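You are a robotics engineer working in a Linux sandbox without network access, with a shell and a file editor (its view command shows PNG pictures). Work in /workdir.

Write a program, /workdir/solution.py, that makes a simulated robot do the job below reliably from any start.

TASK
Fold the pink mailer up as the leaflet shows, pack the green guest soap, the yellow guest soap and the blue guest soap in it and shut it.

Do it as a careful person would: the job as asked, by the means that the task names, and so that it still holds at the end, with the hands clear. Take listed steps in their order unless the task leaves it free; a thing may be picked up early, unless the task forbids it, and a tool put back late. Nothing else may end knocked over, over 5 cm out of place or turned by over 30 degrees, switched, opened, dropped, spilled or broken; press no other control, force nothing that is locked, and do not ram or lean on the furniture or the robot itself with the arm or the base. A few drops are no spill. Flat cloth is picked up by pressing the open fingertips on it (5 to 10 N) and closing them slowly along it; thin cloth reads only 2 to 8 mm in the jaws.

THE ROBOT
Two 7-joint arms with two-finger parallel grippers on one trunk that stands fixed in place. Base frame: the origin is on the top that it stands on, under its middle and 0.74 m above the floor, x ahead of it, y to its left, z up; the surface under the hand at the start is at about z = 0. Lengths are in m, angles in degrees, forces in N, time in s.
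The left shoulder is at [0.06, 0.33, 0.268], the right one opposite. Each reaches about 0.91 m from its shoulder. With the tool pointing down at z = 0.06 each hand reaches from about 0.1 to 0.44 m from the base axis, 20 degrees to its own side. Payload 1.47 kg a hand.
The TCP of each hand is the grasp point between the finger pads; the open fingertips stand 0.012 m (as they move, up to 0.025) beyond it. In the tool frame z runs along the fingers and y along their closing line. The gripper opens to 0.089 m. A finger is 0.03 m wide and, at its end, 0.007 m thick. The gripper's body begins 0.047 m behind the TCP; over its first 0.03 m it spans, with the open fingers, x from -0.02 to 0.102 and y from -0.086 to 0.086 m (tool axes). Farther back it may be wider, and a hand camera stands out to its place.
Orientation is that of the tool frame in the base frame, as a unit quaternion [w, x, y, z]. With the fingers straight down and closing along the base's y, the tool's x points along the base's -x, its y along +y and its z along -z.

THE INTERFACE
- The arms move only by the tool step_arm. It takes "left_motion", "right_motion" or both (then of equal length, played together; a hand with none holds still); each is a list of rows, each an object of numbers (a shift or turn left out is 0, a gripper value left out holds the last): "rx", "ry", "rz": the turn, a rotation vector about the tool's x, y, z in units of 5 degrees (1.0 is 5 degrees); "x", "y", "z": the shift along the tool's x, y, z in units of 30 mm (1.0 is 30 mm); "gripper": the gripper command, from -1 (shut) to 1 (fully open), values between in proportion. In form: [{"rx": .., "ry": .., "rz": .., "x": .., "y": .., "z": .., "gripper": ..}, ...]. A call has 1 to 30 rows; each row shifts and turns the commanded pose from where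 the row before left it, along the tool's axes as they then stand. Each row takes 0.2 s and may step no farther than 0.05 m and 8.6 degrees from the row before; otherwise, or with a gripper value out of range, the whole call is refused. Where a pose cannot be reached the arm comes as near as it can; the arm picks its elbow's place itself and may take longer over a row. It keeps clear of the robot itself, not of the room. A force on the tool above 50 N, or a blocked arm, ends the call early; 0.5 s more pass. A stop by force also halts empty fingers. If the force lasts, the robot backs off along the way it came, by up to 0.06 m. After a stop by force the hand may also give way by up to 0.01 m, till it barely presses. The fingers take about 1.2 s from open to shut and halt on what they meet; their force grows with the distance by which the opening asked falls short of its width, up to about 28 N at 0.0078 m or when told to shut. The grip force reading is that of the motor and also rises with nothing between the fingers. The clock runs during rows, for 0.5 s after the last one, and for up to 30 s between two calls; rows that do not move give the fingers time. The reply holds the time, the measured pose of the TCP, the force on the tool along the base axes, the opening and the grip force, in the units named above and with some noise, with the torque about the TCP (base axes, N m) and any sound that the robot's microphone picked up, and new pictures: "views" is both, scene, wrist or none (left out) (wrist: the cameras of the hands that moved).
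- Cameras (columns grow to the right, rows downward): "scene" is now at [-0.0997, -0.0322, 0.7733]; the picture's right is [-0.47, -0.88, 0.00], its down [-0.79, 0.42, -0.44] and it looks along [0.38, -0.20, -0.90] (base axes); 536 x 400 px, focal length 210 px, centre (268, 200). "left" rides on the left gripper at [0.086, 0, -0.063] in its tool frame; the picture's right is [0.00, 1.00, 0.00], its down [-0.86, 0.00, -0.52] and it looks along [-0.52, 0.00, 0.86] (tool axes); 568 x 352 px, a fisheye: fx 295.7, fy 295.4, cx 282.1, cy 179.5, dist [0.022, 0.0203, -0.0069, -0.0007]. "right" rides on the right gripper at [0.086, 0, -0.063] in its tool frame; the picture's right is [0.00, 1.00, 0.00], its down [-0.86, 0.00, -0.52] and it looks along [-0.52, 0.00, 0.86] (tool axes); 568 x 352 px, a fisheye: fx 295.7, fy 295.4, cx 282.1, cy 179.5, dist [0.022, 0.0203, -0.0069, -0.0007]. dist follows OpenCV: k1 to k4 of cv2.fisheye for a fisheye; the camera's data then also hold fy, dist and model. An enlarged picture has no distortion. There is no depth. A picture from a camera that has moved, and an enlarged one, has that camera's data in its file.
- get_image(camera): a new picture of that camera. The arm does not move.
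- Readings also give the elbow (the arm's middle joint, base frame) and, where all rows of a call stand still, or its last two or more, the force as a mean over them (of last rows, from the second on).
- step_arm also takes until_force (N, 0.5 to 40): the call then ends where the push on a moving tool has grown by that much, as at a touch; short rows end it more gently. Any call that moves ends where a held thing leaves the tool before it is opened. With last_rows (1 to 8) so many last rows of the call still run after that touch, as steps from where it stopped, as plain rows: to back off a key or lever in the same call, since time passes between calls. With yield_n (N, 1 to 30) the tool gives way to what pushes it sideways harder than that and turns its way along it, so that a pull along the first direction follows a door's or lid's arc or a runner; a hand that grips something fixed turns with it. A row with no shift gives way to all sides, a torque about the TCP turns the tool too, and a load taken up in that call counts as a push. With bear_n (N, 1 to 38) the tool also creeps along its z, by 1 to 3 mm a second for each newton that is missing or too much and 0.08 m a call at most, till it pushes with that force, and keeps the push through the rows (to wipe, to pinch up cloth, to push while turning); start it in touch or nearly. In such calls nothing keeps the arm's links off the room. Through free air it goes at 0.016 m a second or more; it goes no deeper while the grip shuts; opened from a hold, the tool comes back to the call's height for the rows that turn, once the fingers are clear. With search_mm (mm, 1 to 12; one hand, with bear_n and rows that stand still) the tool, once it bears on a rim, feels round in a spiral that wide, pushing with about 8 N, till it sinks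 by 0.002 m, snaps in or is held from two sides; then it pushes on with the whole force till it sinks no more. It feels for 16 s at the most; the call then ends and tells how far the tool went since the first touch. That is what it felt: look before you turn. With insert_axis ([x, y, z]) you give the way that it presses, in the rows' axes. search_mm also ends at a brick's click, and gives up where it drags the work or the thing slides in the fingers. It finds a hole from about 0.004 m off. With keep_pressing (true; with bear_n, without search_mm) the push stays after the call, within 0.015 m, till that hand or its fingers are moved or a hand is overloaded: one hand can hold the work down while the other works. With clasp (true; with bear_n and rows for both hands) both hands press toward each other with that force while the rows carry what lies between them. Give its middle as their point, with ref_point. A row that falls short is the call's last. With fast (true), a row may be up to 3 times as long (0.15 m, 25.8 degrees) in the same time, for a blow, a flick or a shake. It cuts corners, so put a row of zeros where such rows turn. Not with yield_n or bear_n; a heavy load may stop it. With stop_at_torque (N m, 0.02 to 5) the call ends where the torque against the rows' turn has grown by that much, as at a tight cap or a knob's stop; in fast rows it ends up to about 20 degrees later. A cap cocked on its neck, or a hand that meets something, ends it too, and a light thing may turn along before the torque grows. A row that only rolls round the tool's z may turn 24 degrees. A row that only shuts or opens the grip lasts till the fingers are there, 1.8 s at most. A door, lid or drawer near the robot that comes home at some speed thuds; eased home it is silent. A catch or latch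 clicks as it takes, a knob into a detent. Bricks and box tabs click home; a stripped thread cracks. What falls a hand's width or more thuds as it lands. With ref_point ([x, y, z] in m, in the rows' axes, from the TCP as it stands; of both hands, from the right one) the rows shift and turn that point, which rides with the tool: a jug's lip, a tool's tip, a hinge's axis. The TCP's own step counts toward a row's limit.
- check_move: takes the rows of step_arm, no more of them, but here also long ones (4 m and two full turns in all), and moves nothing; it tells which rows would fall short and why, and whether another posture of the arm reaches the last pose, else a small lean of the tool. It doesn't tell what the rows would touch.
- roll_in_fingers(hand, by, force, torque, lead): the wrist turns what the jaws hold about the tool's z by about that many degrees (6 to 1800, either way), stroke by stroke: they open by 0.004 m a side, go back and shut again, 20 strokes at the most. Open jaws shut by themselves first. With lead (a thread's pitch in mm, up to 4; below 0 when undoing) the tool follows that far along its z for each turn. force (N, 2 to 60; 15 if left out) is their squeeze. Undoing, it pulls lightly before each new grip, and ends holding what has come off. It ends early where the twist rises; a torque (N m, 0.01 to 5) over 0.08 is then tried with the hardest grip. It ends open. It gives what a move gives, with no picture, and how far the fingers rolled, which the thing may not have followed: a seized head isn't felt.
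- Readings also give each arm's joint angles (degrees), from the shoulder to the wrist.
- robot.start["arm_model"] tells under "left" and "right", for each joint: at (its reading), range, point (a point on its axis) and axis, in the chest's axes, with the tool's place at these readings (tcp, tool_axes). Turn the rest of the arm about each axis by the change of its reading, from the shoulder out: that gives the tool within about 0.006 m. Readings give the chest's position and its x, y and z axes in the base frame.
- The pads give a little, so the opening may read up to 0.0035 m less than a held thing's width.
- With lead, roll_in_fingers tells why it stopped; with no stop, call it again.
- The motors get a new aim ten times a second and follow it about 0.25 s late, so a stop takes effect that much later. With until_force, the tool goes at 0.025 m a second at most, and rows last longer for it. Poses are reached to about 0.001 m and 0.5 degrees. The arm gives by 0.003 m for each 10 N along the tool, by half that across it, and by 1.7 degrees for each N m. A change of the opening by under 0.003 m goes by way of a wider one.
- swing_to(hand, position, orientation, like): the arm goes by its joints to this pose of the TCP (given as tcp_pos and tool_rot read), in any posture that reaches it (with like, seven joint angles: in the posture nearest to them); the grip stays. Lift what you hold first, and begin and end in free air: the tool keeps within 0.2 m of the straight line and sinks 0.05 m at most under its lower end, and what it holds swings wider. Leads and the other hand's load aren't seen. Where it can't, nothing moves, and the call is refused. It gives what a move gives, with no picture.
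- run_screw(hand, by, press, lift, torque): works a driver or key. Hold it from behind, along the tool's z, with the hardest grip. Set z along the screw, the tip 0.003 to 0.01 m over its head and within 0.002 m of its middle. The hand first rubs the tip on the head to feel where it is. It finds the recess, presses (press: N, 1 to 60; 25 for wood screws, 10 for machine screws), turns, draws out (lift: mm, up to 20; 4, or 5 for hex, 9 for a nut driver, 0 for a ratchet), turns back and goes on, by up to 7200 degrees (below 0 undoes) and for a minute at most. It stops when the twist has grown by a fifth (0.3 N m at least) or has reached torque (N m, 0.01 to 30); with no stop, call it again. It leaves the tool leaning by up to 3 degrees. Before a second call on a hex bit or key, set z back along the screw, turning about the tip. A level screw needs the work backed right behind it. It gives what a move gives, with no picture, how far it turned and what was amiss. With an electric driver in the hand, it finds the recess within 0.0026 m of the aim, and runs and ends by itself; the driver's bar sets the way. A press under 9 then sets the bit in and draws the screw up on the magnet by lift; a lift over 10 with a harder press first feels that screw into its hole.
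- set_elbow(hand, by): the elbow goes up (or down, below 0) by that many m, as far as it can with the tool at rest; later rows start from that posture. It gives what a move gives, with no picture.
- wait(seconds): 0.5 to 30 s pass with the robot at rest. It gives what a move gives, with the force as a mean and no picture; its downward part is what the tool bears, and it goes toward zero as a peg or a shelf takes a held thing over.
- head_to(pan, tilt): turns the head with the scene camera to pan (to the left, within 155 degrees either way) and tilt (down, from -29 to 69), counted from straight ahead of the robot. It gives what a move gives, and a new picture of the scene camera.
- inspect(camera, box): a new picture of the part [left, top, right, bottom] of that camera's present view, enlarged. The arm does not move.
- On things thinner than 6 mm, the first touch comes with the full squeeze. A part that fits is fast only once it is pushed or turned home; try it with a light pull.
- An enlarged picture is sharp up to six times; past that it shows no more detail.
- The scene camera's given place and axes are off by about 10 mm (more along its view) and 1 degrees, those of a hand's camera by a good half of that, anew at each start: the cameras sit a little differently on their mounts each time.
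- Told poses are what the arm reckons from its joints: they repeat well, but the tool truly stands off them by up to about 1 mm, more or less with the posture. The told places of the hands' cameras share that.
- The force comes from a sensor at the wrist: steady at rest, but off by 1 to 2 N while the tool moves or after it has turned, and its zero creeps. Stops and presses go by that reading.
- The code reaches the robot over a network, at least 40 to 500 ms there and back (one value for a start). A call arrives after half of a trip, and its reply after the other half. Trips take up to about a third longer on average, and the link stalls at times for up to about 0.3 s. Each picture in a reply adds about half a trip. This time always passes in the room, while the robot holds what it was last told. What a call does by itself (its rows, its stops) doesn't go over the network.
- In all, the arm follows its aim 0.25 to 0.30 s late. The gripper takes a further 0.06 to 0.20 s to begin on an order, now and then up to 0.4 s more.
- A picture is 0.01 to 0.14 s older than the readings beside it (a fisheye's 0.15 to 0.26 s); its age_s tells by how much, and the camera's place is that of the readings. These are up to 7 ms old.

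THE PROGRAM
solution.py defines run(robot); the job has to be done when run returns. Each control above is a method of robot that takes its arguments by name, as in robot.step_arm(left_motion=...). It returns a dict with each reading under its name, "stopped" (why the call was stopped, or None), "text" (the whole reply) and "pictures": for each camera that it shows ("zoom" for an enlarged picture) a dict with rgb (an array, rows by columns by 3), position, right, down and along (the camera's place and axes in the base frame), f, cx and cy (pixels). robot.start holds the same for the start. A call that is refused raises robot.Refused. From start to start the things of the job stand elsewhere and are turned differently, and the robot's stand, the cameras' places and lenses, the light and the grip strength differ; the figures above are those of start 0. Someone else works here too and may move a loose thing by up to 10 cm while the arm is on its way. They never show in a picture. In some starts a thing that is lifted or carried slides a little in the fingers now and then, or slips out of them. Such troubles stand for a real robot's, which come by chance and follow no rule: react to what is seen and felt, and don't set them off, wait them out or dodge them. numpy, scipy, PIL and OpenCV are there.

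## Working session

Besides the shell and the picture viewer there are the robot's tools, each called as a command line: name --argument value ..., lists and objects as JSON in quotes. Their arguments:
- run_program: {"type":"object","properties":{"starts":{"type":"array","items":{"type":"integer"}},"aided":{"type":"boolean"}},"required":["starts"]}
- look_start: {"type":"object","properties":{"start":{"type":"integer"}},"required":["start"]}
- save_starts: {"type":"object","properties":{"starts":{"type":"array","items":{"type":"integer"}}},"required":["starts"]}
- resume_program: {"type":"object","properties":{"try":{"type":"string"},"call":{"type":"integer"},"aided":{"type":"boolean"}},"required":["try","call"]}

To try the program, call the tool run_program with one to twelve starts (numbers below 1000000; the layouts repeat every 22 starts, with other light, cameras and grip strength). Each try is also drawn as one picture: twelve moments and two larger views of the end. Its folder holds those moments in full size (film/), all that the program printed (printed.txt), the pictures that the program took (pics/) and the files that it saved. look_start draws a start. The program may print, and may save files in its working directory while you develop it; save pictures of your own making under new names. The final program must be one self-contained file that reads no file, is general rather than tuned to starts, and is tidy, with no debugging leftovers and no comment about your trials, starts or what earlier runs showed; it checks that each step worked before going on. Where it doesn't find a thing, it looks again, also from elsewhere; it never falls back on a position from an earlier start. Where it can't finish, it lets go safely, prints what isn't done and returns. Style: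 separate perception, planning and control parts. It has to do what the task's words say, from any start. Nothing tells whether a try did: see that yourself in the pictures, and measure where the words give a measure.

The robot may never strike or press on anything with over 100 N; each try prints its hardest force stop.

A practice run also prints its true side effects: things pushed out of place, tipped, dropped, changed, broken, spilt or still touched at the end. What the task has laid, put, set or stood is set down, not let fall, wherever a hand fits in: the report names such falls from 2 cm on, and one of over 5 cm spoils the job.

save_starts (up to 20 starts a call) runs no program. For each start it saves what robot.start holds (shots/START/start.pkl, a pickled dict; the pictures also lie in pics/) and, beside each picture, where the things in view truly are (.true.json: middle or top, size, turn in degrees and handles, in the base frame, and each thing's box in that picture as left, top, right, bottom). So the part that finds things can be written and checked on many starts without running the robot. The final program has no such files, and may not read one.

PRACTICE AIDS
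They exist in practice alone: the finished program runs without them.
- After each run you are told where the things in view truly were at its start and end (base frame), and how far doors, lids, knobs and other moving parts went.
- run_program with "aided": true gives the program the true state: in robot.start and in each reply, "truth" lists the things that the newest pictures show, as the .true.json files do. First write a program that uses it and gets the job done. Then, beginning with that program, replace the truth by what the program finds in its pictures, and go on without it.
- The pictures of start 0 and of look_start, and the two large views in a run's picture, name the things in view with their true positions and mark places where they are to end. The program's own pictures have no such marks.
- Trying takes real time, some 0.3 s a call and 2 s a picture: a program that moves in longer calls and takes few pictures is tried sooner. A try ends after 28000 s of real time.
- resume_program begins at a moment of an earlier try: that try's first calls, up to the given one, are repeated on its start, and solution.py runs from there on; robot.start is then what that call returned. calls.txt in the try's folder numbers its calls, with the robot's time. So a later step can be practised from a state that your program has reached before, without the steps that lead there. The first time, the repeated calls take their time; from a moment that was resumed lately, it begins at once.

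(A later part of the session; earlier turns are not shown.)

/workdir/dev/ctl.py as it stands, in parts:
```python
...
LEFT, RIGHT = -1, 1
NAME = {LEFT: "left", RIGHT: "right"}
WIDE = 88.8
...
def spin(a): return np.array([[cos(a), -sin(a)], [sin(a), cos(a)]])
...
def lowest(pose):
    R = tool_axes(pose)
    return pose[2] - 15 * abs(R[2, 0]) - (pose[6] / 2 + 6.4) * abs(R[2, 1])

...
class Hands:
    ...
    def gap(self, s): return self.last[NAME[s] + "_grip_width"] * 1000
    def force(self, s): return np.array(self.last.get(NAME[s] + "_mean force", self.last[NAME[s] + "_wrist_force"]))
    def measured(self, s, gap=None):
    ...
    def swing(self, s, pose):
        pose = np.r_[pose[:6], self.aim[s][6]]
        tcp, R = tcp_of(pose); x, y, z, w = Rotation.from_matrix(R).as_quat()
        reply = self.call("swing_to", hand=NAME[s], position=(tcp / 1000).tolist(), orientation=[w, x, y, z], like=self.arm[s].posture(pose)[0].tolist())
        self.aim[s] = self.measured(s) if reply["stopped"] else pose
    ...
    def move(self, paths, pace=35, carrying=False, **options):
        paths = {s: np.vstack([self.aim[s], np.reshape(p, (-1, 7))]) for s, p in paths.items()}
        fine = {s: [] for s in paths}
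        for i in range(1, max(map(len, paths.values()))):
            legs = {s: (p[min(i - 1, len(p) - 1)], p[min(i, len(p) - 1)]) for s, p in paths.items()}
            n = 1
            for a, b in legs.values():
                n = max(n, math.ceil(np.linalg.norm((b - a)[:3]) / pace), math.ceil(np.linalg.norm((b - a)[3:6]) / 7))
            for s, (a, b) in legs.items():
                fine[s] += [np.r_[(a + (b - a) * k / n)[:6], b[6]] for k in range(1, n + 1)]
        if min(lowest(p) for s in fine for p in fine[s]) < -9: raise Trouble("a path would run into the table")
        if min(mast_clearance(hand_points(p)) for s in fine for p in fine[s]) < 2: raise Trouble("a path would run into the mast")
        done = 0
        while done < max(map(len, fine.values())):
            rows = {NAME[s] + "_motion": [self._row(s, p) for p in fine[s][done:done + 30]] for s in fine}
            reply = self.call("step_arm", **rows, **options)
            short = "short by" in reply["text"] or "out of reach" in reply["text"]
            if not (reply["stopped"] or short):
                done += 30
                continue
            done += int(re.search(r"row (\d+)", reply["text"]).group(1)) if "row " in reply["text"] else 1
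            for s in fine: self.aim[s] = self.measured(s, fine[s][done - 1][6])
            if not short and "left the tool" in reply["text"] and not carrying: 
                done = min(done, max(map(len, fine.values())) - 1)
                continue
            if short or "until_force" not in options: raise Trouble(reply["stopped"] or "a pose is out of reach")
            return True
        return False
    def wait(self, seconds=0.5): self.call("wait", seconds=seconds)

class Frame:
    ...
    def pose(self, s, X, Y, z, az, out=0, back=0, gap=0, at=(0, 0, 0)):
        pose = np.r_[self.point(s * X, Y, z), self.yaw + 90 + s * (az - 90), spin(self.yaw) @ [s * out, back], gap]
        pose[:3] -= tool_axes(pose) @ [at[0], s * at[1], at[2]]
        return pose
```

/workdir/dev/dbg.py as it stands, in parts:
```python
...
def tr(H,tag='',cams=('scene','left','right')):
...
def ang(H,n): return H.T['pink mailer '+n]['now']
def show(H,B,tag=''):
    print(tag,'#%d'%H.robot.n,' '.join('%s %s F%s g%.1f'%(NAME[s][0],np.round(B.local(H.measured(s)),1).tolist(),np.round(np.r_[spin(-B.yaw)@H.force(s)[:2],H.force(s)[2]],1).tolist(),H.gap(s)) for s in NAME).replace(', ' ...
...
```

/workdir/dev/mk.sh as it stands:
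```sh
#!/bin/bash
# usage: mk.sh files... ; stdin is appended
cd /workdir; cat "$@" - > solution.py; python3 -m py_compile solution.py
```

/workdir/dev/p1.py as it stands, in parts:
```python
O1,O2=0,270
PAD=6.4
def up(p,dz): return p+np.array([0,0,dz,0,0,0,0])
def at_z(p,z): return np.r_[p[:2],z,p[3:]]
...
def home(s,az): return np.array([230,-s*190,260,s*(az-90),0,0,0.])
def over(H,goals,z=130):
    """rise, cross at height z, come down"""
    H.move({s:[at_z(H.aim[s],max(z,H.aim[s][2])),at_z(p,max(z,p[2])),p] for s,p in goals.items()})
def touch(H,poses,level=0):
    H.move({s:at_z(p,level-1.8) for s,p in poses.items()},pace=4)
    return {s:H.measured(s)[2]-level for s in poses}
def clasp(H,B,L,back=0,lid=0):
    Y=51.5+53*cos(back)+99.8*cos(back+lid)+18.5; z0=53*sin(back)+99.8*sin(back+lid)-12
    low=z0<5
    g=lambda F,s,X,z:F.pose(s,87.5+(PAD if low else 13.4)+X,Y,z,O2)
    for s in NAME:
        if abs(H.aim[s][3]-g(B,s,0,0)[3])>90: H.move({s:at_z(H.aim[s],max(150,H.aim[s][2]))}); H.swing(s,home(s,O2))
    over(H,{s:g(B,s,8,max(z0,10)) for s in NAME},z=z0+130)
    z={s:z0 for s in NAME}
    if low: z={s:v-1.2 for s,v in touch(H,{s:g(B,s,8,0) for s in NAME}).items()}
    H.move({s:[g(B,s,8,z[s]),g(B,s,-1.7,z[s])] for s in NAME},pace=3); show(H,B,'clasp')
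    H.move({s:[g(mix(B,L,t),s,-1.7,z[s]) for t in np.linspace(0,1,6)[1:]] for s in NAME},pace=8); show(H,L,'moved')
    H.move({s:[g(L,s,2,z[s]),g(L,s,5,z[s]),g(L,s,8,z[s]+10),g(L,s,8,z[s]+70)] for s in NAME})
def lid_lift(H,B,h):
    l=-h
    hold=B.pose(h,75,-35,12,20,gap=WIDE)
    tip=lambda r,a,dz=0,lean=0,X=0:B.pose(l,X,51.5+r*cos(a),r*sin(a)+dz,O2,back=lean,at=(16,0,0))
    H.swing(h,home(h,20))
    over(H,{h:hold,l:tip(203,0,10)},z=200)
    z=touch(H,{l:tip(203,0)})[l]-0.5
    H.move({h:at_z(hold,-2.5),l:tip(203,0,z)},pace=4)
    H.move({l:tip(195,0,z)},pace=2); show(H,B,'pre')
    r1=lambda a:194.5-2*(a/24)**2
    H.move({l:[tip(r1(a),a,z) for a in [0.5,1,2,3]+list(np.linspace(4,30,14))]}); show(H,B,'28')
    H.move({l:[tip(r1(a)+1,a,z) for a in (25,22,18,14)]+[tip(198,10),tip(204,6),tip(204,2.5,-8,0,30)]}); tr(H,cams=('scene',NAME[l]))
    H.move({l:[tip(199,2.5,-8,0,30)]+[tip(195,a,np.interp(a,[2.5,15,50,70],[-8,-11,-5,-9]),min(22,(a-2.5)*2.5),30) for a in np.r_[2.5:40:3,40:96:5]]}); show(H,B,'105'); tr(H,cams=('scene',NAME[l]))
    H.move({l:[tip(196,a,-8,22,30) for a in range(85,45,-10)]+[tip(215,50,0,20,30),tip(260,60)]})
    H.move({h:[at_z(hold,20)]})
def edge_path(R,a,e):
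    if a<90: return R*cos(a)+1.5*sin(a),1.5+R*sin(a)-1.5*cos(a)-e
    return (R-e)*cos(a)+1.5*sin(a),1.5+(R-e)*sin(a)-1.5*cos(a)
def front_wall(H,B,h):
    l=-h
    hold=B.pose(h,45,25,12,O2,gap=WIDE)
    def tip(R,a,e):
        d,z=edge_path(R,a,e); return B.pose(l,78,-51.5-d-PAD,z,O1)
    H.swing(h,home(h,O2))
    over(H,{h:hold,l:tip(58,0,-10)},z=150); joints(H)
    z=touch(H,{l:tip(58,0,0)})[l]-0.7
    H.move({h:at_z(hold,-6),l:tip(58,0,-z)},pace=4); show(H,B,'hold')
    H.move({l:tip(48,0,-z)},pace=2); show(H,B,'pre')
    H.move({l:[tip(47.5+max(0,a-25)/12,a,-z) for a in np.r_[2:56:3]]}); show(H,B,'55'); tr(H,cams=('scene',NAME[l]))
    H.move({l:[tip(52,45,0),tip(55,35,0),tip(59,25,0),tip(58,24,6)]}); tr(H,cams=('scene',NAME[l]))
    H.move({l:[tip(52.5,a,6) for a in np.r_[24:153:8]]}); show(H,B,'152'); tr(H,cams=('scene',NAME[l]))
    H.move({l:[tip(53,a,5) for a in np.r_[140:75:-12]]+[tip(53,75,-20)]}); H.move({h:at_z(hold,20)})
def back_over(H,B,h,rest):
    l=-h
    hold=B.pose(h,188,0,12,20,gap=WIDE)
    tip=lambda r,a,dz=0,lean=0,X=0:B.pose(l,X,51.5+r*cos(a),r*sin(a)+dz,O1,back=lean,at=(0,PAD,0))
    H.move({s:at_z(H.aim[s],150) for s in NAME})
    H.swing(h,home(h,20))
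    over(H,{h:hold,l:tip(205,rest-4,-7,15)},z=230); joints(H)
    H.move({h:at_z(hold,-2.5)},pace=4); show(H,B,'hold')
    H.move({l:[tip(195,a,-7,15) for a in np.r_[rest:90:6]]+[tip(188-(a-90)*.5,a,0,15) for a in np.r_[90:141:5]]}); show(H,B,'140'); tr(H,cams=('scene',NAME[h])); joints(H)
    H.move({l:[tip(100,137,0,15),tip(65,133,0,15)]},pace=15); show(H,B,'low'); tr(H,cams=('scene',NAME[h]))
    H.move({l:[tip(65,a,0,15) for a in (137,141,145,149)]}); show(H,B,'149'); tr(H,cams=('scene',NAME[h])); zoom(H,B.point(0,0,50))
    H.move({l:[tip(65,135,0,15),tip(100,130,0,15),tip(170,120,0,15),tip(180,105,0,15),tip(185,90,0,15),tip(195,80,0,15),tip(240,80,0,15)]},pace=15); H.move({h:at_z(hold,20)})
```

resume_program --try "022_start16" --call 26 --aided true

```text
start 16: the program ran to its end; ended at 170 s after 69 calls; force stops 0; side effects: none; picture: runs/030_start16/film.png
truly, at the start (base frame, m): pink mailer middle [0.143, -0.045, 0.002], turned -88.0 degrees; green guest soap middle [0.342, 0.171, 0.01], turned -135.0 degrees; pink mailer inside top [0.147, -0.045, 0.003], turned -88.0 degrees; yellow guest soap middle [0.182, 0.256, 0.01], turned 6.0 degrees; blue guest soap middle [0.217, -0.326, 0.01], turned 120.0 degrees; mailer leaflet middle [0.503, -0.093, 0.133], turned -92.0 degrees; coffee soap bar middle [0.378, 0.33, 0.029], turned -92.0 degrees; pink mailer right lid wing middle [0.303, -0.15, 0.002], turned to 0.0 degrees (shut 90.0, open 0.0); pink mailer left lid wing middle [0.294, 0.072, 0.002], turned to 0.0 degrees (shut 90.0, open 0.0); pink mailer right back ear middle [0.225, -0.164, 0.002], turned to 0.0 degrees (shut 90.0, open 0.0); pink mailer tuck flap middle [0.371, -0.036, 0.002], turned to -0.0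 degrees (shut 90.0, open 0.0); pink mailer lid middle [0.298, -0.039, 0.002], turned to -0.0 degrees (shut 90.0, open 0.0); pink mailer back wall middle [0.222, -0.042, 0.002], turned to -0.0 degrees (shut 90.0, open 0.0); pink mailer left back ear middle [0.215, 0.08, 0.002], turned to 0.0 degrees (shut 90.0, open 0.0); pink mailer right outer wall middle [0.149, -0.175, 0.002], turned to -0.0 degrees (shut 90.0, open 0.0); pink mailer right wall top middle [0.15, -0.205, 0.002], turned to 0.0 degrees (shut 90.0, open 0.0)
truly, at the end (base frame, m): pink mailer middle [0.213, -0.001, 0.002], turned -97.0 degrees; green guest soap middle [0.342, 0.171, 0.01], turned -135.0 degrees; pink mailer inside top [0.217, -0.001, 0.003], turned -97.0 degrees; yellow guest soap middle [0.182, 0.256, 0.01], turned 6.0 degrees; blue guest soap middle [0.217, -0.326, 0.01], turned 120.0 degrees; pink mailer right inner wall middle [0.19, -0.188, 0.002], turned to 0.1 degrees (shut 90.0, open 0.0); pink mailer right wall top middle [0.193, -0.16, 0.002], turned to 0.0 degrees (shut 90.0, open 0.0); pink mailer right back ear middle [0.254, -0.129, 0.026], turned to -1.5 degrees (shut 90.0, open 0.0); pink mailer right outer wall middle [0.197, -0.13, 0.002], turned to 0.0 degrees (shut 90.0, open 0.0); pink mailer tuck flap middle [0.276, -0.009, 0.176], turned to 1.4 degrees (shut 90.0, open 0.0); pink mailer right lid wing middle [0.263, -0.119, 0.104], turned to -8.0 degrees (shut 90.0, open 0.0); pink mailer right front ear middle [0.122, -0.113, 0.002], turned to 0.2 degrees (shut 90.0, open 0.0); pink mailer lid middle [0.274, -0.009, 0.104], turned to 8.3 degrees (shut 90.0, open 0.0); pink mailer back wall middle [0.269, -0.008, 0.028], turned to 80.2 degrees (shut 90.0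, open 0.0); pink mailer left lid wing middle [0.288, 0.102, 0.104], turned to 0.0 degrees (shut 90.0, open 0.0); pink mailer front wall middle [0.136, 0.009, 0.002], turned to 0.0 degrees (shut 90.0, open 0.0)
truly, parts that move: pink mailer right lid wing turns from 90 (shut) to 0 (open) degrees: 0 at the start, -10 to 0 on the way, -8 at the end; pink mailer left lid wing turns from 90 (shut) to 0 (open) degrees: 0 at the start, 0 to 0 on the way, 0 at the end; pink mailer right back ear turns from 90 (shut) to 0 (open) degrees: 0 at the start, -13.2 to 0 on the way, -1.5 at the end; pink mailer tuck flap turns from 90 (shut) to 0 (open) degrees: -0 at the start, -0 to 5.3 on the way, 1.4 at the end; pink mailer lid turns from 90 (shut) to 0 (open) degrees: -0 at the start, -0 to 20.4 on the way, 8.3 at the end; pink mailer back wall turns from 90 (shut) to 0 (open) degrees: -0 at the start, -0 to 143 on the way, 80.2 at the end; pink mailer left back ear turns from 90 (shut) to 0 (open) degrees: 0 at the start, 0 to 0 on the way, 0 at the end; pink mailer right outer wall turns from 90 (shut) to 0 (open) degrees: -0 at the start, -0 to 0.1 on the way, 0 at the end
   T  #3 ([0.09, -0.011, 0.002], -90.0, 0) 
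pre #8 l [0.4,265.6,0.0] F[-0.6,4.7,0.9] g0.0 r [74.3,-34.8,2.3] F[5.5,0.4,18.2] g89.1
28 #9 l [-0.2,236.8,96.9] F[-2.0,6.1,2.1] g0.0 r [73.6,-35.7,2.2] F[4.9,-1.8,17.6] g89.1
   T  #12 ([0.089, -0.01, 0.002], -89.0, 0) L=5
105 #13 l [-29.8,49.9,179.3] F[0.1,1.6,-0.2] g0.0 r [72.5,-35.5,2.2] F[3.5,-1.0,16.9] g89.1
   T  #15 ([0.088, -0.009, 0.002], -89.0, 0) BW=80 L=18 TF=4
   T  #20 ([0.088, -0.01, 0.002], -89.0, 0) BW=37 L=8
clasp #24 l [-100.5,184.4,88.9] F[-4.0,-0.1,0.2] g0.0 r [101.0,183.5,88.4] F[4.1,0.0,-0.1] g0.0
moved #25 l [-100.1,185.5,88.3] F[-3.1,-0.2,-0.1] g0.0 r [101.5,183.2,88.1] F[3.5,-0.0,-0.5] g0.0
   T  #29 ([0.227, -0.01, 0.002], -90.0, 0) BW=36 L=7
   J [24, -26, 66, 167, 47, 33, 136] [42, 1, 13, 156, -1, 22, -124]
hold #34 l [-77.8,-114.8,0.8] F[-1.6,-0.4,0.9] g0.0 r [42.6,26.2,1.8] F[3.9,-5.6,19.2] g89.1
pre #35 l [-77.1,-105.8,2.5] F[-3.0,-4.0,8.4] g0.0 r [42.5,26.4,1.8] F[3.5,-5.0,19.1] g89.1
55 #36 l [-78.0,-88.1,41.4] F[-2.1,-0.6,0.9] g0.0 r [42.3,26.6,1.8] F[3.4,-5.0,19.2] g89.1
   T  #38 ([0.228, -0.009, 0.002], -90.0, 0) BW=36 L=7
   T  #41 ([0.228, -0.009, 0.002], -90.0, 0) BW=36 L=7
152 #42 l [-77.6,-17.3,26.3] F[-1.5,-0.7,0.9] g0.0 r [42.2,26.7,1.9] F[2.6,-4.0,17.8] g89.7
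   T  #44 ([0.228, -0.009, 0.002], -90.0, 0) BW=36 L=7
   T  #49 ([0.228, -0.009, 0.002], -90.0, 0) BW=36 L=7
   J [10, 27, 31, 99, -4, 69, 132] [38, -23, 1, 180, 0, 23, 108]
hold #53 l [0.3,221.3,118.0] F[-1.5,-0.4,0.7] g0.0 r [187.0,0.7,2.3] F[2.6,-2.4,13.7] g89.1
140 #54 l [0.0,-66.7,104.8] F[-2.2,0.1,1.8] g0.0 r [186.7,1.1,2.2] F[0.6,-1.9,12.6] g89.1
   T  #56 ([0.228, -0.009, 0.002], -90.0, 0) BW=129 L=16 RLW=-10 TF=2
   J [19, -12, 45, 143, 27, 56, 136] [38, -18, 0, 180, 1, 18, 108]
low #57 l [0.1,15.0,47.9] F[-1.5,0.1,3.4] g0.0 r [186.7,1.2,2.1] F[0.8,-1.7,12.4] g89.1
   T  #59 ([0.228, -0.009, 0.002], -90.0, 0) BW=130 L=10 RLW=-10
149 #60 l [0.3,6.6,38.3] F[-7.1,2.8,14.1] g0.0 r [186.7,1.1,2.1] F[0.6,-1.7,12.6] g89.1
   T  #62 ([0.228, -0.009, 0.002], -90.0, 0) BW=142 L=14 RBE=-11 RLW=-10
   T  #68 ([0.213, -0.001, 0.002], -97.0, 0) BW=80 L=8 RLW=-8
```

```bash
cd /workdir
python3 - <<'EOF'
s=open('dev/ctl.py').read()
s=s.replace('''    def wait(self''','''    def settle(self, goals):
        for _ in range(2):
            off = {s: p for s, p in goals.items() if np.abs((self.measured(s, p[6]) - p)[:6]).max() > 0.8}
            if not off: return
            for s in off: self.aim[s] = self.measured(s, off[s][6])
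            self.move(off)
    def wait(self''')
open('dev/ctl.py','w').write(s)
s=open('dev/p1.py').read()
s=s.replace('''for s,p in goals.items()})
def touch''','''for s,p in goals.items()}); H.settle(goals)
def touch''')
s=s.replace("return B.pose(l,78,-51.5-d-PAD,z,O1)","return B.pose(l,72,-51.5-d-15,z,90)")
s=s.replace("    H.swing(h,home(h,O2))\n    over(H,{h:hold,l:tip(58","    H.swing(l,home(l,90))\n    over(H,{h:hold,l:tip(58")
s=s.replace("hold=B.pose(h,188,0,12,20,gap=WIDE)","hold=B.pose(h,200,0,12,10,gap=WIDE)")
s=s.replace("    H.swing(h,home(h,20))\n    over(H,{h:hold,l:tip(205","    H.swing(h,home(h,20)); H.swing(l,home(l,20))\n    over(H,{h:hold,l:tip(205")
open('dev/p1.py','w').write(s)
EOF
cat > dev/soapdev.py <<'EOF'
def park(H,name,xy):
    t=H.T[name+' guest soap']; c=np.array(t['centre'])*1000; s=LEFT if c[1]>0 else RIGHT
    def P(xy,z,g,az):
        d=np.array(xy)-H.arm[s].points[0][:2]; r=np.linalg.norm(d); lean=max(0,math.degrees(math.asin((235-r)/260))) if r<235 else 0
        return np.r_[xy,z,az,d/r*lean,g]
    b=math.degrees(math.atan2(*(c[:2]-H.arm[s].points[0][:2])[::-1])); az=b+(t['yaw']-b+90)%180-90
    H.swing(s,P(c[:2],150,0,az)); H.move({s:[P(c[:2],150,70,az),P(c[:2],50,70,az)]}); p=P(c[:2],0,70,az); z=3-lowest(p)
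    H.move({s:[P(c[:2],z,70,az),P(c[:2],z+3,38,az)]},pace=15); q=P(c[:2],z+3,38,az); d=np.r_[np.array(xy)-c[:2],0,0,0,0,0]
    H.move({s:[up(q,60),up(q,60)+d,q+d]},pace=20); H.move({s:[np.r_[(q+d)[:6],65]]}); H.move({s:up(H.aim[s],100)})
EOF
dev/mk.sh dev/ctl.py dev/dbg.py dev/p1.py dev/soapdev.py <<'EOF'
def main(H):
    B=tr(H); park(H,'yellow',(260,400)); B=tr(H)
    clasp(H,B,Frame(228,25,-90),ang(H,'back wall'),ang(H,'lid')); B=tr(H)
    front_wall(H,B,RIGHT); B=tr(H)
    back_over(H,B,RIGHT,ang(H,'back wall')+.73*ang(H,'lid')); B=tr(H)
EOF
```

```text
(no output)
```

resume_program --try "030_start16" --call 52 --aided true

```text
start 16: the program ran to its end; ended at 142 s after 25 calls; force stops 1, the hardest at 50 N; side effects: none; picture: runs/031_start16/film.png
truly, at the start (base frame, m): pink mailer middle [0.143, -0.045, 0.002], turned -88.0 degrees; green guest soap middle [0.342, 0.171, 0.01], turned -135.0 degrees; pink mailer inside top [0.147, -0.045, 0.003], turned -88.0 degrees; yellow guest soap middle [0.182, 0.256, 0.01], turned 6.0 degrees; blue guest soap middle [0.217, -0.326, 0.01], turned 120.0 degrees; mailer leaflet middle [0.503, -0.093, 0.133], turned -92.0 degrees; coffee soap bar middle [0.378, 0.33, 0.029], turned -92.0 degrees; pink mailer right lid wing middle [0.303, -0.15, 0.002], turned to 0.0 degrees (shut 90.0, open 0.0); pink mailer left lid wing middle [0.294, 0.072, 0.002], turned to 0.0 degrees (shut 90.0, open 0.0); pink mailer right back ear middle [0.225, -0.164, 0.002], turned to 0.0 degrees (shut 90.0, open 0.0); pink mailer tuck flap middle [0.371, -0.036, 0.002], turned to -0.0 degrees (shut 90.0, open 0.0); pink mailer lid middle [0.298, -0.039, 0.002], turned to -0.0 degrees (shut 90.0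, open 0.0); pink mailer back wall middle [0.222, -0.042, 0.002], turned to -0.0 degrees (shut 90.0, open 0.0); pink mailer left back ear middle [0.215, 0.08, 0.002], turned to 0.0 degrees (shut 90.0, open 0.0); pink mailer right outer wall middle [0.149, -0.175, 0.002], turned to -0.0 degrees (shut 90.0, open 0.0); pink mailer right wall top middle [0.15, -0.205, 0.002], turned to 0.0 degrees (shut 90.0, open 0.0)
truly, at the end (base frame, m): pink mailer middle [0.226, 0.023, 0.002], turned -89.0 degrees; green guest soap middle [0.342, 0.172, 0.01], turned -135.0 degrees; pink mailer inside top [0.23, 0.023, 0.003], turned -89.0 degrees; yellow guest soap middle [0.181, 0.261, 0.01], turned 8.0 degrees; pink mailer back wall middle [0.299, 0.025, 0.017], turned to 36.1 degrees (shut 90.0, open 0.0); pink mailer left front ear middle [0.148, 0.144, 0.002], turned to 0.1 degrees (shut 90.0, open 0.0); pink mailer front wall middle [0.149, 0.022, 0.002], turned to 0.0 degrees (shut 90.0, open 0.0); pink mailer right back ear middle [0.3, -0.098, 0.016], turned to 0.0 degrees (shut 90.0, open 0.0); pink mailer right outer wall middle [0.229, -0.107, 0.002], turned to 0.3 degrees (shut 90.0, open 0.0); pink mailer right wall top middle [0.229, -0.136, 0.002], turned to -0.0 degrees (shut 90.0, open 0.0); pink mailer lid middle [0.357, 0.026, 0.067], turned to 6.9 degrees (shut 90.0, open 0.0); pink mailer right front ear middle [0.152, -0.1, 0.002], turned to 0.2 degrees (shut 90.0, open 0.0); pink mailer right lid wing middle [0.36, -0.085, 0.067], turned to 0.0 degrees (shut 90.0, open 0.0); pink mailer left outer wall middle [0.224, 0.153, 0.002], turned to 0.1 degrees (shut 90.0, open 0.0); pink mailer right inner wall middle [0.23, -0.165, 0.002], turned to -0.0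 degrees (shut 90.0, open 0.0); pink mailer left wall top middle [0.223, 0.183, 0.002], turned to -0.0 degrees (shut 90.0, open 0.0)
truly, parts that move: pink mailer right lid wing turns from 90 (shut) to 0 (open) degrees: 0 at the start, 0 to 0 on the way, 0 at the end; pink mailer left lid wing turns from 90 (shut) to 0 (open) degrees: 0 at the start, 0 to 0 on the way, 0 at the end; pink mailer right back ear turns from 90 (shut) to 0 (open) degrees: 0 at the start, 0 to 0 on the way, 0 at the end; pink mailer tuck flap turns from 90 (shut) to 0 (open) degrees: -0 at the start, -0 to 5.3 on the way, 0.5 at the end; pink mailer lid turns from 90 (shut) to 0 (open) degrees: -0 at the start, -0 to 20.4 on the way, 6.9 at the end; pink mailer back wall turns from 90 (shut) to 0 (open) degrees: -0 at the start, -0 to 80.4 on the way, 36.1 at the end; pink mailer left back ear turns from 90 (shut) to 0 (open) degrees: 0 at the start, 0 to 3.2 on the way, 2.2 at the end; pink mailer right outer wall turns from 90 (shut) to 0 (open) degrees: -0 at the start, -0 to 0.3 on the way, 0.3 at the end
   T  #3 ([0.226, -0.009, 0.002], -91.0, 0) BW=36 L=7
   T  #12 ([0.226, -0.009, 0.002], -91.0, 0) BW=36 L=7
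clasp #16 l [-100.7,185.2,87.4] F[-2.9,0.1,-0.4] g0.0 r [100.6,185.1,87.8] F[2.5,-0.3,-0.5] g0.0
moved #17 l [-100.1,184.5,87.4] F[-3.2,-0.4,-0.4] g0.0 r [101.0,186.0,87.3] F[3.5,-0.0,-0.1] g0.0
   T  #21 ([0.226, 0.023, 0.002], -89.0, 0) BW=36 L=7 LBE=2
   J [50, -23, 41, 173, 32, 28, 60] [45, 6, 13, 151, -3, 24, -121]
  #24 stopped in row 3 (left hand): the force on the tool passed its limit at 50 N (the readings are from after the stop); the commanded pose is now the measured one
TROUBLE stopped in row 3 (left hand): the force on the tool passed its limit at 50 N (the readings are from after the stop); the commanded pose is now the measured one [195, 279, 248, 209, 136]
   J [48, -19, 42, 174, 32, 24, 60] [45, 6, 13, 151, -3, 24, -121]
```

```bash
cd /workdir && dev/mk.sh dev/ctl.py dev/dbg.py dev/p1.py <<'EOF'
def main(H):
    B=Frame(0,0,0); p=H.aim[LEFT].copy(); show(H,B)
    for z in (2,0,-0.6,-1.2,-1.8,-3):
        H.move({LEFT:at_z(p,z)},pace=1); print(z,H.measured(LEFT).round(1),H.force(LEFT),H.last['left_ft_torque'])
    for pace in (1,2,3):
        H.move({LEFT:at_z(p,10)}); H.move({LEFT:at_z(p,-1.8)},pace=pace); print(pace,H.measured(LEFT).round(1),H.force(LEFT))
EOF
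```

```text
(no output)
```

resume_program --try "031_start16" --call 75

```text
start 16: the program ran to its end; ended at 159 s after 13 calls; force stops 1, the hardest at 50 N; side effects: none; picture: runs/032_start16/film.png
truly, at the start (base frame, m): pink mailer middle [0.143, -0.045, 0.002], turned -88.0 degrees; green guest soap middle [0.342, 0.171, 0.01], turned -135.0 degrees; pink mailer inside top [0.147, -0.045, 0.003], turned -88.0 degrees; yellow guest soap middle [0.182, 0.256, 0.01], turned 6.0 degrees; blue guest soap middle [0.217, -0.326, 0.01], turned 120.0 degrees; mailer leaflet middle [0.503, -0.093, 0.133], turned -92.0 degrees; coffee soap bar middle [0.378, 0.33, 0.029], turned -92.0 degrees; pink mailer right lid wing middle [0.303, -0.15, 0.002], turned to 0.0 degrees (shut 90.0, open 0.0); pink mailer left lid wing middle [0.294, 0.072, 0.002], turned to 0.0 degrees (shut 90.0, open 0.0); pink mailer right back ear middle [0.225, -0.164, 0.002], turned to 0.0 degrees (shut 90.0, open 0.0); pink mailer tuck flap middle [0.371, -0.036, 0.002], turned to -0.0 degrees (shut 90.0, open 0.0); pink mailer lid middle [0.298, -0.039, 0.002], turned to -0.0 degrees (shut 90.0, open 0.0); pink mailer back wall middle [0.222, -0.042, 0.002], turned to -0.0 degrees (shut 90.0, open 0.0); pink mailer left back ear middle [0.215, 0.08, 0.002], turned to 0.0 degrees (shut 90.0, open 0.0); pink mailer right outer wall middle [0.149, -0.175, 0.002], turned to -0.0 degrees (shut 90.0, open 0.0); pink mailer right wall top middle [0.15, -0.205, 0.002], turned to 0.0 degrees (shut 90.0, open 0.0)
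truly, at the end (base frame, m): pink mailer middle [0.226, 0.023, 0.002], turned -89.0 degrees; green guest soap middle [0.342, 0.172, 0.01], turned -135.0 degrees; pink mailer inside top [0.23, 0.023, 0.003], turned -89.0 degrees; yellow guest soap middle [0.181, 0.261, 0.01], turned 8.0 degrees; pink mailer back wall middle [0.299, 0.025, 0.017], turned to 36.1 degrees (shut 90.0, open 0.0); pink mailer left front ear middle [0.148, 0.144, 0.002], turned to 0.1 degrees (shut 90.0, open 0.0); pink mailer front wall middle [0.149, 0.022, 0.002], turned to 0.0 degrees (shut 90.0, open 0.0); pink mailer right back ear middle [0.3, -0.098, 0.016], turned to 0.0 degrees (shut 90.0, open 0.0); pink mailer right outer wall middle [0.229, -0.107, 0.002], turned to 0.3 degrees (shut 90.0, open 0.0); pink mailer right wall top middle [0.229, -0.136, 0.002], turned to -0.0 degrees (shut 90.0, open 0.0); pink mailer lid middle [0.357, 0.026, 0.067], turned to 6.9 degrees (shut 90.0, open 0.0); pink mailer right front ear middle [0.152, -0.1, 0.002], turned to 0.2 degrees (shut 90.0, open 0.0); pink mailer right lid wing middle [0.36, -0.085, 0.067], turned to 0.0 degrees (shut 90.0, open 0.0); pink mailer left outer wall middle [0.224, 0.153, 0.002], turned to 0.1 degrees (shut 90.0, open 0.0); pink mailer right inner wall middle [0.23, -0.165, 0.002], turned to -0.0 degrees (shut 90.0, open 0.0); pink mailer left wall top middle [0.223, 0.183, 0.002], turned to -0.0 degrees (shut 90.0, open 0.0)
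truly, parts that move: pink mailer right lid wing turns from 90 (shut) to 0 (open) degrees: 0 at the start, 0 to 0 on the way, 0 at the end; pink mailer left lid wing turns from 90 (shut) to 0 (open) degrees: 0 at the start, 0 to 0 on the way, 0 at the end; pink mailer right back ear turns from 90 (shut) to 0 (open) degrees: 0 at the start, 0 to 0 on the way, 0 at the end; pink mailer tuck flap turns from 90 (shut) to 0 (open) degrees: -0 at the start, -0 to 0.5 on the way, 0.5 at the end; pink mailer lid turns from 90 (shut) to 0 (open) degrees: -0 at the start, -0 to 7.2 on the way, 6.9 at the end; pink mailer back wall turns from 90 (shut) to 0 (open) degrees: -0 at the start, -0 to 36.4 on the way, 36.1 at the end; pink mailer left back ear turns from 90 (shut) to 0 (open) degrees: 0 at the start, 0 to 3.2 on the way, 2.2 at the end; pink mailer right outer wall turns from 90 (shut) to 0 (open) degrees: -0 at the start, -0 to 0.3 on the way, 0.3 at the end
 #0 l [99.9,92.9,10.2] F[-0.4,2.7,1.2] g0.0 r [252.0,-21.8,11.7] F[-0.1,-0.1,-0.4] g88.5
2 [ 1.001e+02  9.270e+01  2.300e+00  1.000e+00 -1.000e-01 -1.000e-01
  0.000e+00] [-0.5  2.5  1.8] [-0.37, -0.06, 0.02]
0 [ 1.002e+02  9.230e+01  1.000e-01  1.000e+00 -1.000e-01 -1.000e-01
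  0.000e+00] [-0.5  2.7  1.8] [-0.39, -0.06, 0.02]
-0.6 [ 1.003e+02  9.190e+01 -1.000e-01  1.000e+00 -1.000e-01 -0.000e+00
  0.000e+00] [-0.5  3.2  4.7] [-0.37, 0.0, 0.02]
-1.2 [ 1.003e+02  9.200e+01 -1.000e-01  1.000e+00 -0.000e+00 -0.000e+00
  0.000e+00] [0.  3.  4.6] [-0.37, 0.02, 0.01]
-1.8 [ 1.003e+02  9.200e+01 -1.000e-01  1.000e+00 -0.000e+00 -0.000e+00
  0.000e+00] [-0.9  3.6  8.2] [-0.38, 0.0, 0.01]
-3 [ 1.003e+02  9.200e+01 -1.000e-01  1.000e+00 -0.000e+00 -0.000e+00
  0.000e+00] [-1.3  5.  11.8] [-0.36, -0.02, 0.02]
1 [ 1.003e+02  9.310e+01  0.000e+00  1.000e+00  0.000e+00 -1.000e-01
  0.000e+00] [-1.   5.3  8.5]
2 [ 1.007e+02  9.250e+01  0.000e+00  1.000e+00  0.000e+00 -1.000e-01
  0.000e+00] [-0.4  4.2  7.6]
  #12 stopped in row 4 (left hand): the force on the tool passed its limit at 50 N (the readings are from after the stop); the commanded pose is now the measured one
TROUBLE stopped in row 4 (left hand): the force on the tool passed its limit at 50 N (the readings are from after the stop); the commanded pose is now the measured one [195, 272, 136]
   J [48, -19, 42, 174, 32, 24, 60] [45, 6, 13, 151, -3, 24, -121]
```

```bash
cd /workdir
python3 - <<'EOF'
import re
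s=open('dev/p1.py').read()
s=s.replace('''    H.move({s:at_z(p,level-1.8) for s,p in poses.items()},pace=4)
''','''    H.move({s:[at_z(p,level+z) for z in (6,3.5,2,1,0,-1,-2)] for s,p in poses.items()})
''')
s=s.replace("def clasp(","""def press(H,s,pose,force):
    H.move({s:[at_z(pose,z) for z in np.r_[8,6,5,4,np.linspace(3,2.4-0.27*force,2+int(force/4))]]})
def clasp(""")
s=s.replace("H.move({h:at_z(hold,-2.5),l:tip(203,0,z)},pace=4)","press(H,h,hold,19)").replace("H.move({l:tip(195,0,z)},pace=2)","H.move({l:[tip(203,0,z),tip(195,0,z)]},pace=2)")
s=s.replace("H.move({h:at_z(hold,-6),l:tip(58,0,-z)},pace=4)","press(H,h,hold,30)").replace("H.move({l:tip(48,0,-z)},pace=2)","H.move({l:[tip(58,0,-z),tip(48,0,-z)]},pace=2)")
s=s.replace("H.move({h:at_z(hold,-2.5)},pace=4)","press(H,h,hold,19)")
open('dev/p1.py','w').write(s)
s=open('dev/soapdev.py').read()
s=s.replace("H.move({s:[P(c[:2],z,70,az),P(c[:2],z+3,38,az)]},pace=15);","H.move({s:P(c[:2],z+3,70,az)},pace=15); H.move({s:P(c[:2],z+3,38,az)}); H.wait(1); print('gap',H.gap(s));").replace("H.move({s:up(H.aim[s],100)})","H.wait(1); H.move({s:up(H.aim[s],100)})")
open('dev/soapdev.py','w').write(s)
s=open('dev/dbg.py').read()
s="np.set_printoptions(suppress=True,linewidth=200)\n"+s
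open('dev/dbg.py','w').write(s)
EOF
dev/mk.sh dev/ctl.py dev/dbg.py dev/p1.py dev/soapdev.py <<'EOF'
def main(H):
    B=tr(H); H.move({s:home(s,O2) for s in NAME}); park(H,'yellow',(250,400)); B=tr(H);  park(H,'green',(250,500)); B=tr(H)
    clasp(H,B,Frame(228,25,-90),ang(H,'back wall'),ang(H,'lid')); B=tr(H)
    front_wall(H,B,RIGHT); B=tr(H)
    back_over(H,B,RIGHT,ang(H,'back wall')+.73*ang(H,'lid')); B=tr(H)
EOF
```

```text
(no output)
```

resume_program --try "030_start16" --call 52 --aided true

```text
start 16: the program ran to its end; ended at 237 s after 81 calls; force stops 0; side effects: none; picture: runs/033_start16/film.png
truly, at the start (base frame, m): pink mailer middle [0.143, -0.045, 0.002], turned -88.0 degrees; green guest soap middle [0.342, 0.171, 0.01], turned -135.0 degrees; pink mailer inside top [0.147, -0.045, 0.003], turned -88.0 degrees; yellow guest soap middle [0.182, 0.256, 0.01], turned 6.0 degrees; blue guest soap middle [0.217, -0.326, 0.01], turned 120.0 degrees; mailer leaflet middle [0.503, -0.093, 0.133], turned -92.0 degrees; coffee soap bar middle [0.378, 0.33, 0.029], turned -92.0 degrees; pink mailer right lid wing middle [0.303, -0.15, 0.002], turned to 0.0 degrees (shut 90.0, open 0.0); pink mailer left lid wing middle [0.294, 0.072, 0.002], turned to 0.0 degrees (shut 90.0, open 0.0); pink mailer right back ear middle [0.225, -0.164, 0.002], turned to 0.0 degrees (shut 90.0, open 0.0); pink mailer tuck flap middle [0.371, -0.036, 0.002], turned to -0.0 degrees (shut 90.0, open 0.0); pink mailer lid middle [0.298, -0.039, 0.002], turned to -0.0 degrees (shut 90.0, open 0.0); pink mailer back wall middle [0.222, -0.042, 0.002], turned to -0.0 degrees (shut 90.0, open 0.0); pink mailer left back ear middle [0.215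, 0.08, 0.002], turned to 0.0 degrees (shut 90.0, open 0.0); pink mailer right outer wall middle [0.149, -0.175, 0.002], turned to -0.0 degrees (shut 90.0, open 0.0); pink mailer right wall top middle [0.15, -0.205, 0.002], turned to 0.0 degrees (shut 90.0, open 0.0)
truly, at the end (base frame, m): pink mailer middle [0.23, 0.026, 0.002], turned -91.0 degrees; pink mailer inside top [0.234, 0.026, 0.003], turned -91.0 degrees; yellow guest soap middle [0.18, 0.263, 0.01], turned 8.0 degrees; blue guest soap middle [0.217, -0.326, 0.01], turned 120.0 degrees; pink mailer right inner wall middle [0.227, -0.162, 0.002], turned to 0.2 degrees (shut 90.0, open 0.0); pink mailer right wall top middle [0.228, -0.133, 0.002], turned to -0.2 degrees (shut 90.0, open 0.0); pink mailer right outer wall middle [0.228, -0.104, 0.002], turned to 0.0 degrees (shut 90.0, open 0.0); pink mailer tuck flap middle [0.292, 0.026, 0.177], turned to 1.4 degrees (shut 90.0, open 0.0); pink mailer right back ear middle [0.285, -0.097, 0.026], turned to -2.0 degrees (shut 90.0, open 0.0); pink mailer right front ear middle [0.152, -0.095, 0.002], turned to 0.2 degrees (shut 90.0, open 0.0); pink mailer right lid wing middle [0.29, -0.086, 0.104], turned to 0.0 degrees (shut 90.0, open 0.0); pink mailer lid middle [0.291, 0.026, 0.104], turned to 8.2 degrees (shut 90.0, open 0.0); pink mailer left lid wing middle [0.293, 0.137, 0.104], turned to -0.5 degrees (shut 90.0, open 0.0); pink mailer back wall middle [0.286, 0.026, 0.028], turned to 80.6 degrees (shut 90.0, open 0.0); pink mailer front wall middle [0.152, 0.028, 0.002], turned to 0.8 degrees (shut 90.0, open 0.0); pink mailer left back ear middle [0.288, 0.148, 0.026], turned to -2.0 degrees (shut 90.0, open 0.0)
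truly, parts that move: pink mailer right lid wing turns from 90 (shut) to 0 (open) degrees: 0 at the start, 0 to 0 on the way, 0 at the end; pink mailer left lid wing turns from 90 (shut) to 0 (open) degrees: 0 at the start, -0.5 to 0 on the way, -0.5 at the end; pink mailer right back ear turns from 90 (shut) to 0 (open) degrees: 0 at the start, -12.7 to 0 on the way, -2 at the end; pink mailer tuck flap turns from 90 (shut) to 0 (open) degrees: -0 at the start, -0 to 2 on the way, 1.4 at the end; pink mailer lid turns from 90 (shut) to 0 (open) degrees: -0 at the start, -0 to 14.5 on the way, 8.2 at the end; pink mailer back wall turns from 90 (shut) to 0 (open) degrees: -0 at the start, -0 to 142.9 on the way, 80.6 at the end; pink mailer left back ear turns from 90 (shut) to 0 (open) degrees: 0 at the start, -2 to 0 on the way, -2 at the end; pink mailer right outer wall turns from 90 (shut) to 0 (open) degrees: -0 at the start, -0 to 0.3 on the way, 0 at the end
   T  #3 ([0.226, -0.009, 0.002], -91.0, 0) BW=36 L=7
gap 36.3
   T  #16 ([0.226, -0.009, 0.002], -91.0, 0) 
gap 45.6
   T  #28 ([0.226, -0.009, 0.002], -91.0, 0) BW=35 L=7
clasp #33 l [-100.8,187.4,85.1] F[-3.1,-0.6,-0.5] g0.0 r [100.5,185.7,85.2] F[3.1,0.0,-0.5] g0.0
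moved #34 l [-100.4,187.1,85.5] F[-4.0,-0.2,-0.6] g0.0 r [101.1,185.6,85.3] F[4.0,-0.1,0.0] g0.0
   T  #38 ([0.227, 0.025, 0.002], -90.0, 0) BW=35 L=7
   J [50, -23, 39, 174, 32, 28, 59] [45, 6, 12, 151, -3, 23, -120]
hold #44 l [-71.5,-123.9,-0.1] F[-4.5,-0.9,8.5] g0.0 r [44.1,25.1,1.8] F[3.5,-4.1,17.3] g89.1
pre #45 l [-72.6,-115.5,0.1] F[-4.6,-5.4,4.0] g0.0 r [43.4,26.9,1.8] F[2.5,-1.9,15.9] g89.7
55 #46 l [-71.8,-97.4,40.3] F[-2.0,-0.5,1.8] g0.0 r [43.2,27.3,1.7] F[2.1,-0.9,15.0] g89.7
   T  #48 ([0.231, 0.026, 0.002], -91.0, 0) BW=35 L=7
   T  #51 ([0.231, 0.027, 0.002], -91.0, 0) BW=35 L=7
152 #52 l [-72.0,-26.3,24.9] F[-2.3,-0.6,1.5] g0.0 r [43.1,27.4,1.7] F[2.3,-0.9,15.3] g89.7
   T  #54 ([0.231, 0.027, 0.002], -91.0, 0) BW=35 L=7
   T  #59 ([0.231, 0.026, 0.002], -91.0, 0) BW=35 L=7
   J [33, 22, 1, 103, 8, 68, 120] [36, -19, 10, 177, 9, 22, 118]
hold #65 l [0.2,223.4,112.7] F[-1.5,-0.9,1.1] g0.0 r [199.5,0.6,2.2] F[1.8,-1.7,12.0] g89.1
140 #66 l [-1.0,-67.0,103.9] F[-2.1,-0.2,1.9] g0.0 r [199.3,0.8,2.1] F[1.9,-1.6,12.7] g89.1
   T  #68 ([0.23, 0.027, 0.002], -91.0, 0) BW=130 L=14 TF=2
   J [49, -15, 13, 149, 20, 55, 137] [36, -15, 10, 177, 9, 18, 118]
low #69 l [-0.2,14.0,47.0] F[-1.4,-0.4,3.5] g0.0 r [199.3,0.8,2.1] F[1.9,-1.7,12.8] g89.1
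   T  #71 ([0.23, 0.027, 0.002], -91.0, 0) BW=131 L=10
149 #72 l [-0.1,6.3,38.5] F[-6.6,3.5,13.3] g0.0 r [199.3,0.8,2.1] F[2.3,-1.2,12.7] g89.1
   T  #74 ([0.23, 0.027, 0.002], -91.0, 0) BW=142 L=14 RBE=-10
   T  #80 ([0.23, 0.026, 0.002], -91.0, 0) BW=81 L=8 RBE=-2
```

```bash
cd /workdir
python3 - <<'EOF'
s=open('dev/p1.py').read()
a=s.index("def press("); b=s.index("def clasp(")
s=s[:a]+'''def press(H,s,pose,force):
    zero=H.force(s)[2]
    H.move({s:[at_z(pose,z) for z in (8,6,5,4,3,2,1,-0.5,-2)]})
    felt=H.force(s)[2]-zero
    H.move({s:at_z(pose,max(-14,2.3-4.3*force/max(felt,8)))},pace=2)
def bear(H,s,pose,way,force,free=5):
    """land beside an edge, push on it; returns commanded pose, and how far the edge lay from where expected"""
    zero=H.force(s)[:2]@way
    start=at_z(pose,touch(H,{s:pose})[s]-0.6); depth=free+force/2.2
    for _ in range(4):
        H.move({s:[at_z(H.aim[s],start[2]),start+np.r_[way*depth,0,0,0,0,0]]},pace=2)
        felt=zero-H.force(s)[:2]@way; print('   bear',round(depth,1),round(felt,1))
        if felt>force-0.8: break
        depth+=(force-felt)/1.5
    return H.aim[s]-pose,(H.measured(s)-pose)[:2]@way-free
'''+s[b:]
a=s.index("def front_wall("); b=s.index("def back_over(")
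s=s[:a]+'''def front_wall(H,B,h):
    l=-h
    hold=B.pose(h,45,25,12,O2,gap=WIDE)
    def tip(R,a,e,dY=0):
        d,z=edge_path(R,a,e); return B.pose(l,72,-51.5-d-15+dY,z,90)
    H.swing(l,home(l,90))
    over(H,{h:hold,l:tip(53,0,-10,-5)},z=150)
    press(H,h,hold,27); show(H,B,'hold')
    way=spin(B.yaw)@[0,1]
    shift,off=bear(H,l,tip(53,0,0,-5),way,8.5); show(H,B,'pre'); dY=shift[:2]@way-5; z=shift[2]; print(dY,off,z)
    H.move({l:[tip(53,a,-z,dY*np.interp(a,[25,55],[1,0.6])) for a in np.r_[2:56:3]]}); show(H,B,'55'); tr(H,cams=('scene',NAME[l]))
    H.move({l:[tip(53,45,0,off),tip(53,35,0,0),tip(53,25,0,-5),tip(53,22,8,-5)]}); tr(H,cams=('scene',NAME[l]))
    H.move({l:[tip(53,a,8,off/2) for a in np.r_[22:143:8]]}); show(H,B,'142'); tr(H,cams=('scene',NAME[l]))
    H.move({l:[tip(53,a,7) for a in np.r_[135:70:-12]]+[tip(53,70,-20)]}); H.move({h:at_z(hold,20)})
'''+s[b:]
s=s.replace("for a in (137,141,145,149)","for a in (137,141,144)")
open('dev/p1.py','w').write(s)
EOF
sed -i 's/< -9: raise/< -15: raise/' dev/ctl.py; dev/mk.sh dev/ctl.py dev/dbg.py dev/p1.py dev/soapdev.py <<'EOF'
def main(H):
    B=tr(H)
    front_wall(H,B,RIGHT); B=tr(H)
    back_over(H,B,RIGHT,ang(H,'back wall')+.73*ang(H,'lid')); B=tr(H)
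EOF
```

```text
(no output)
```

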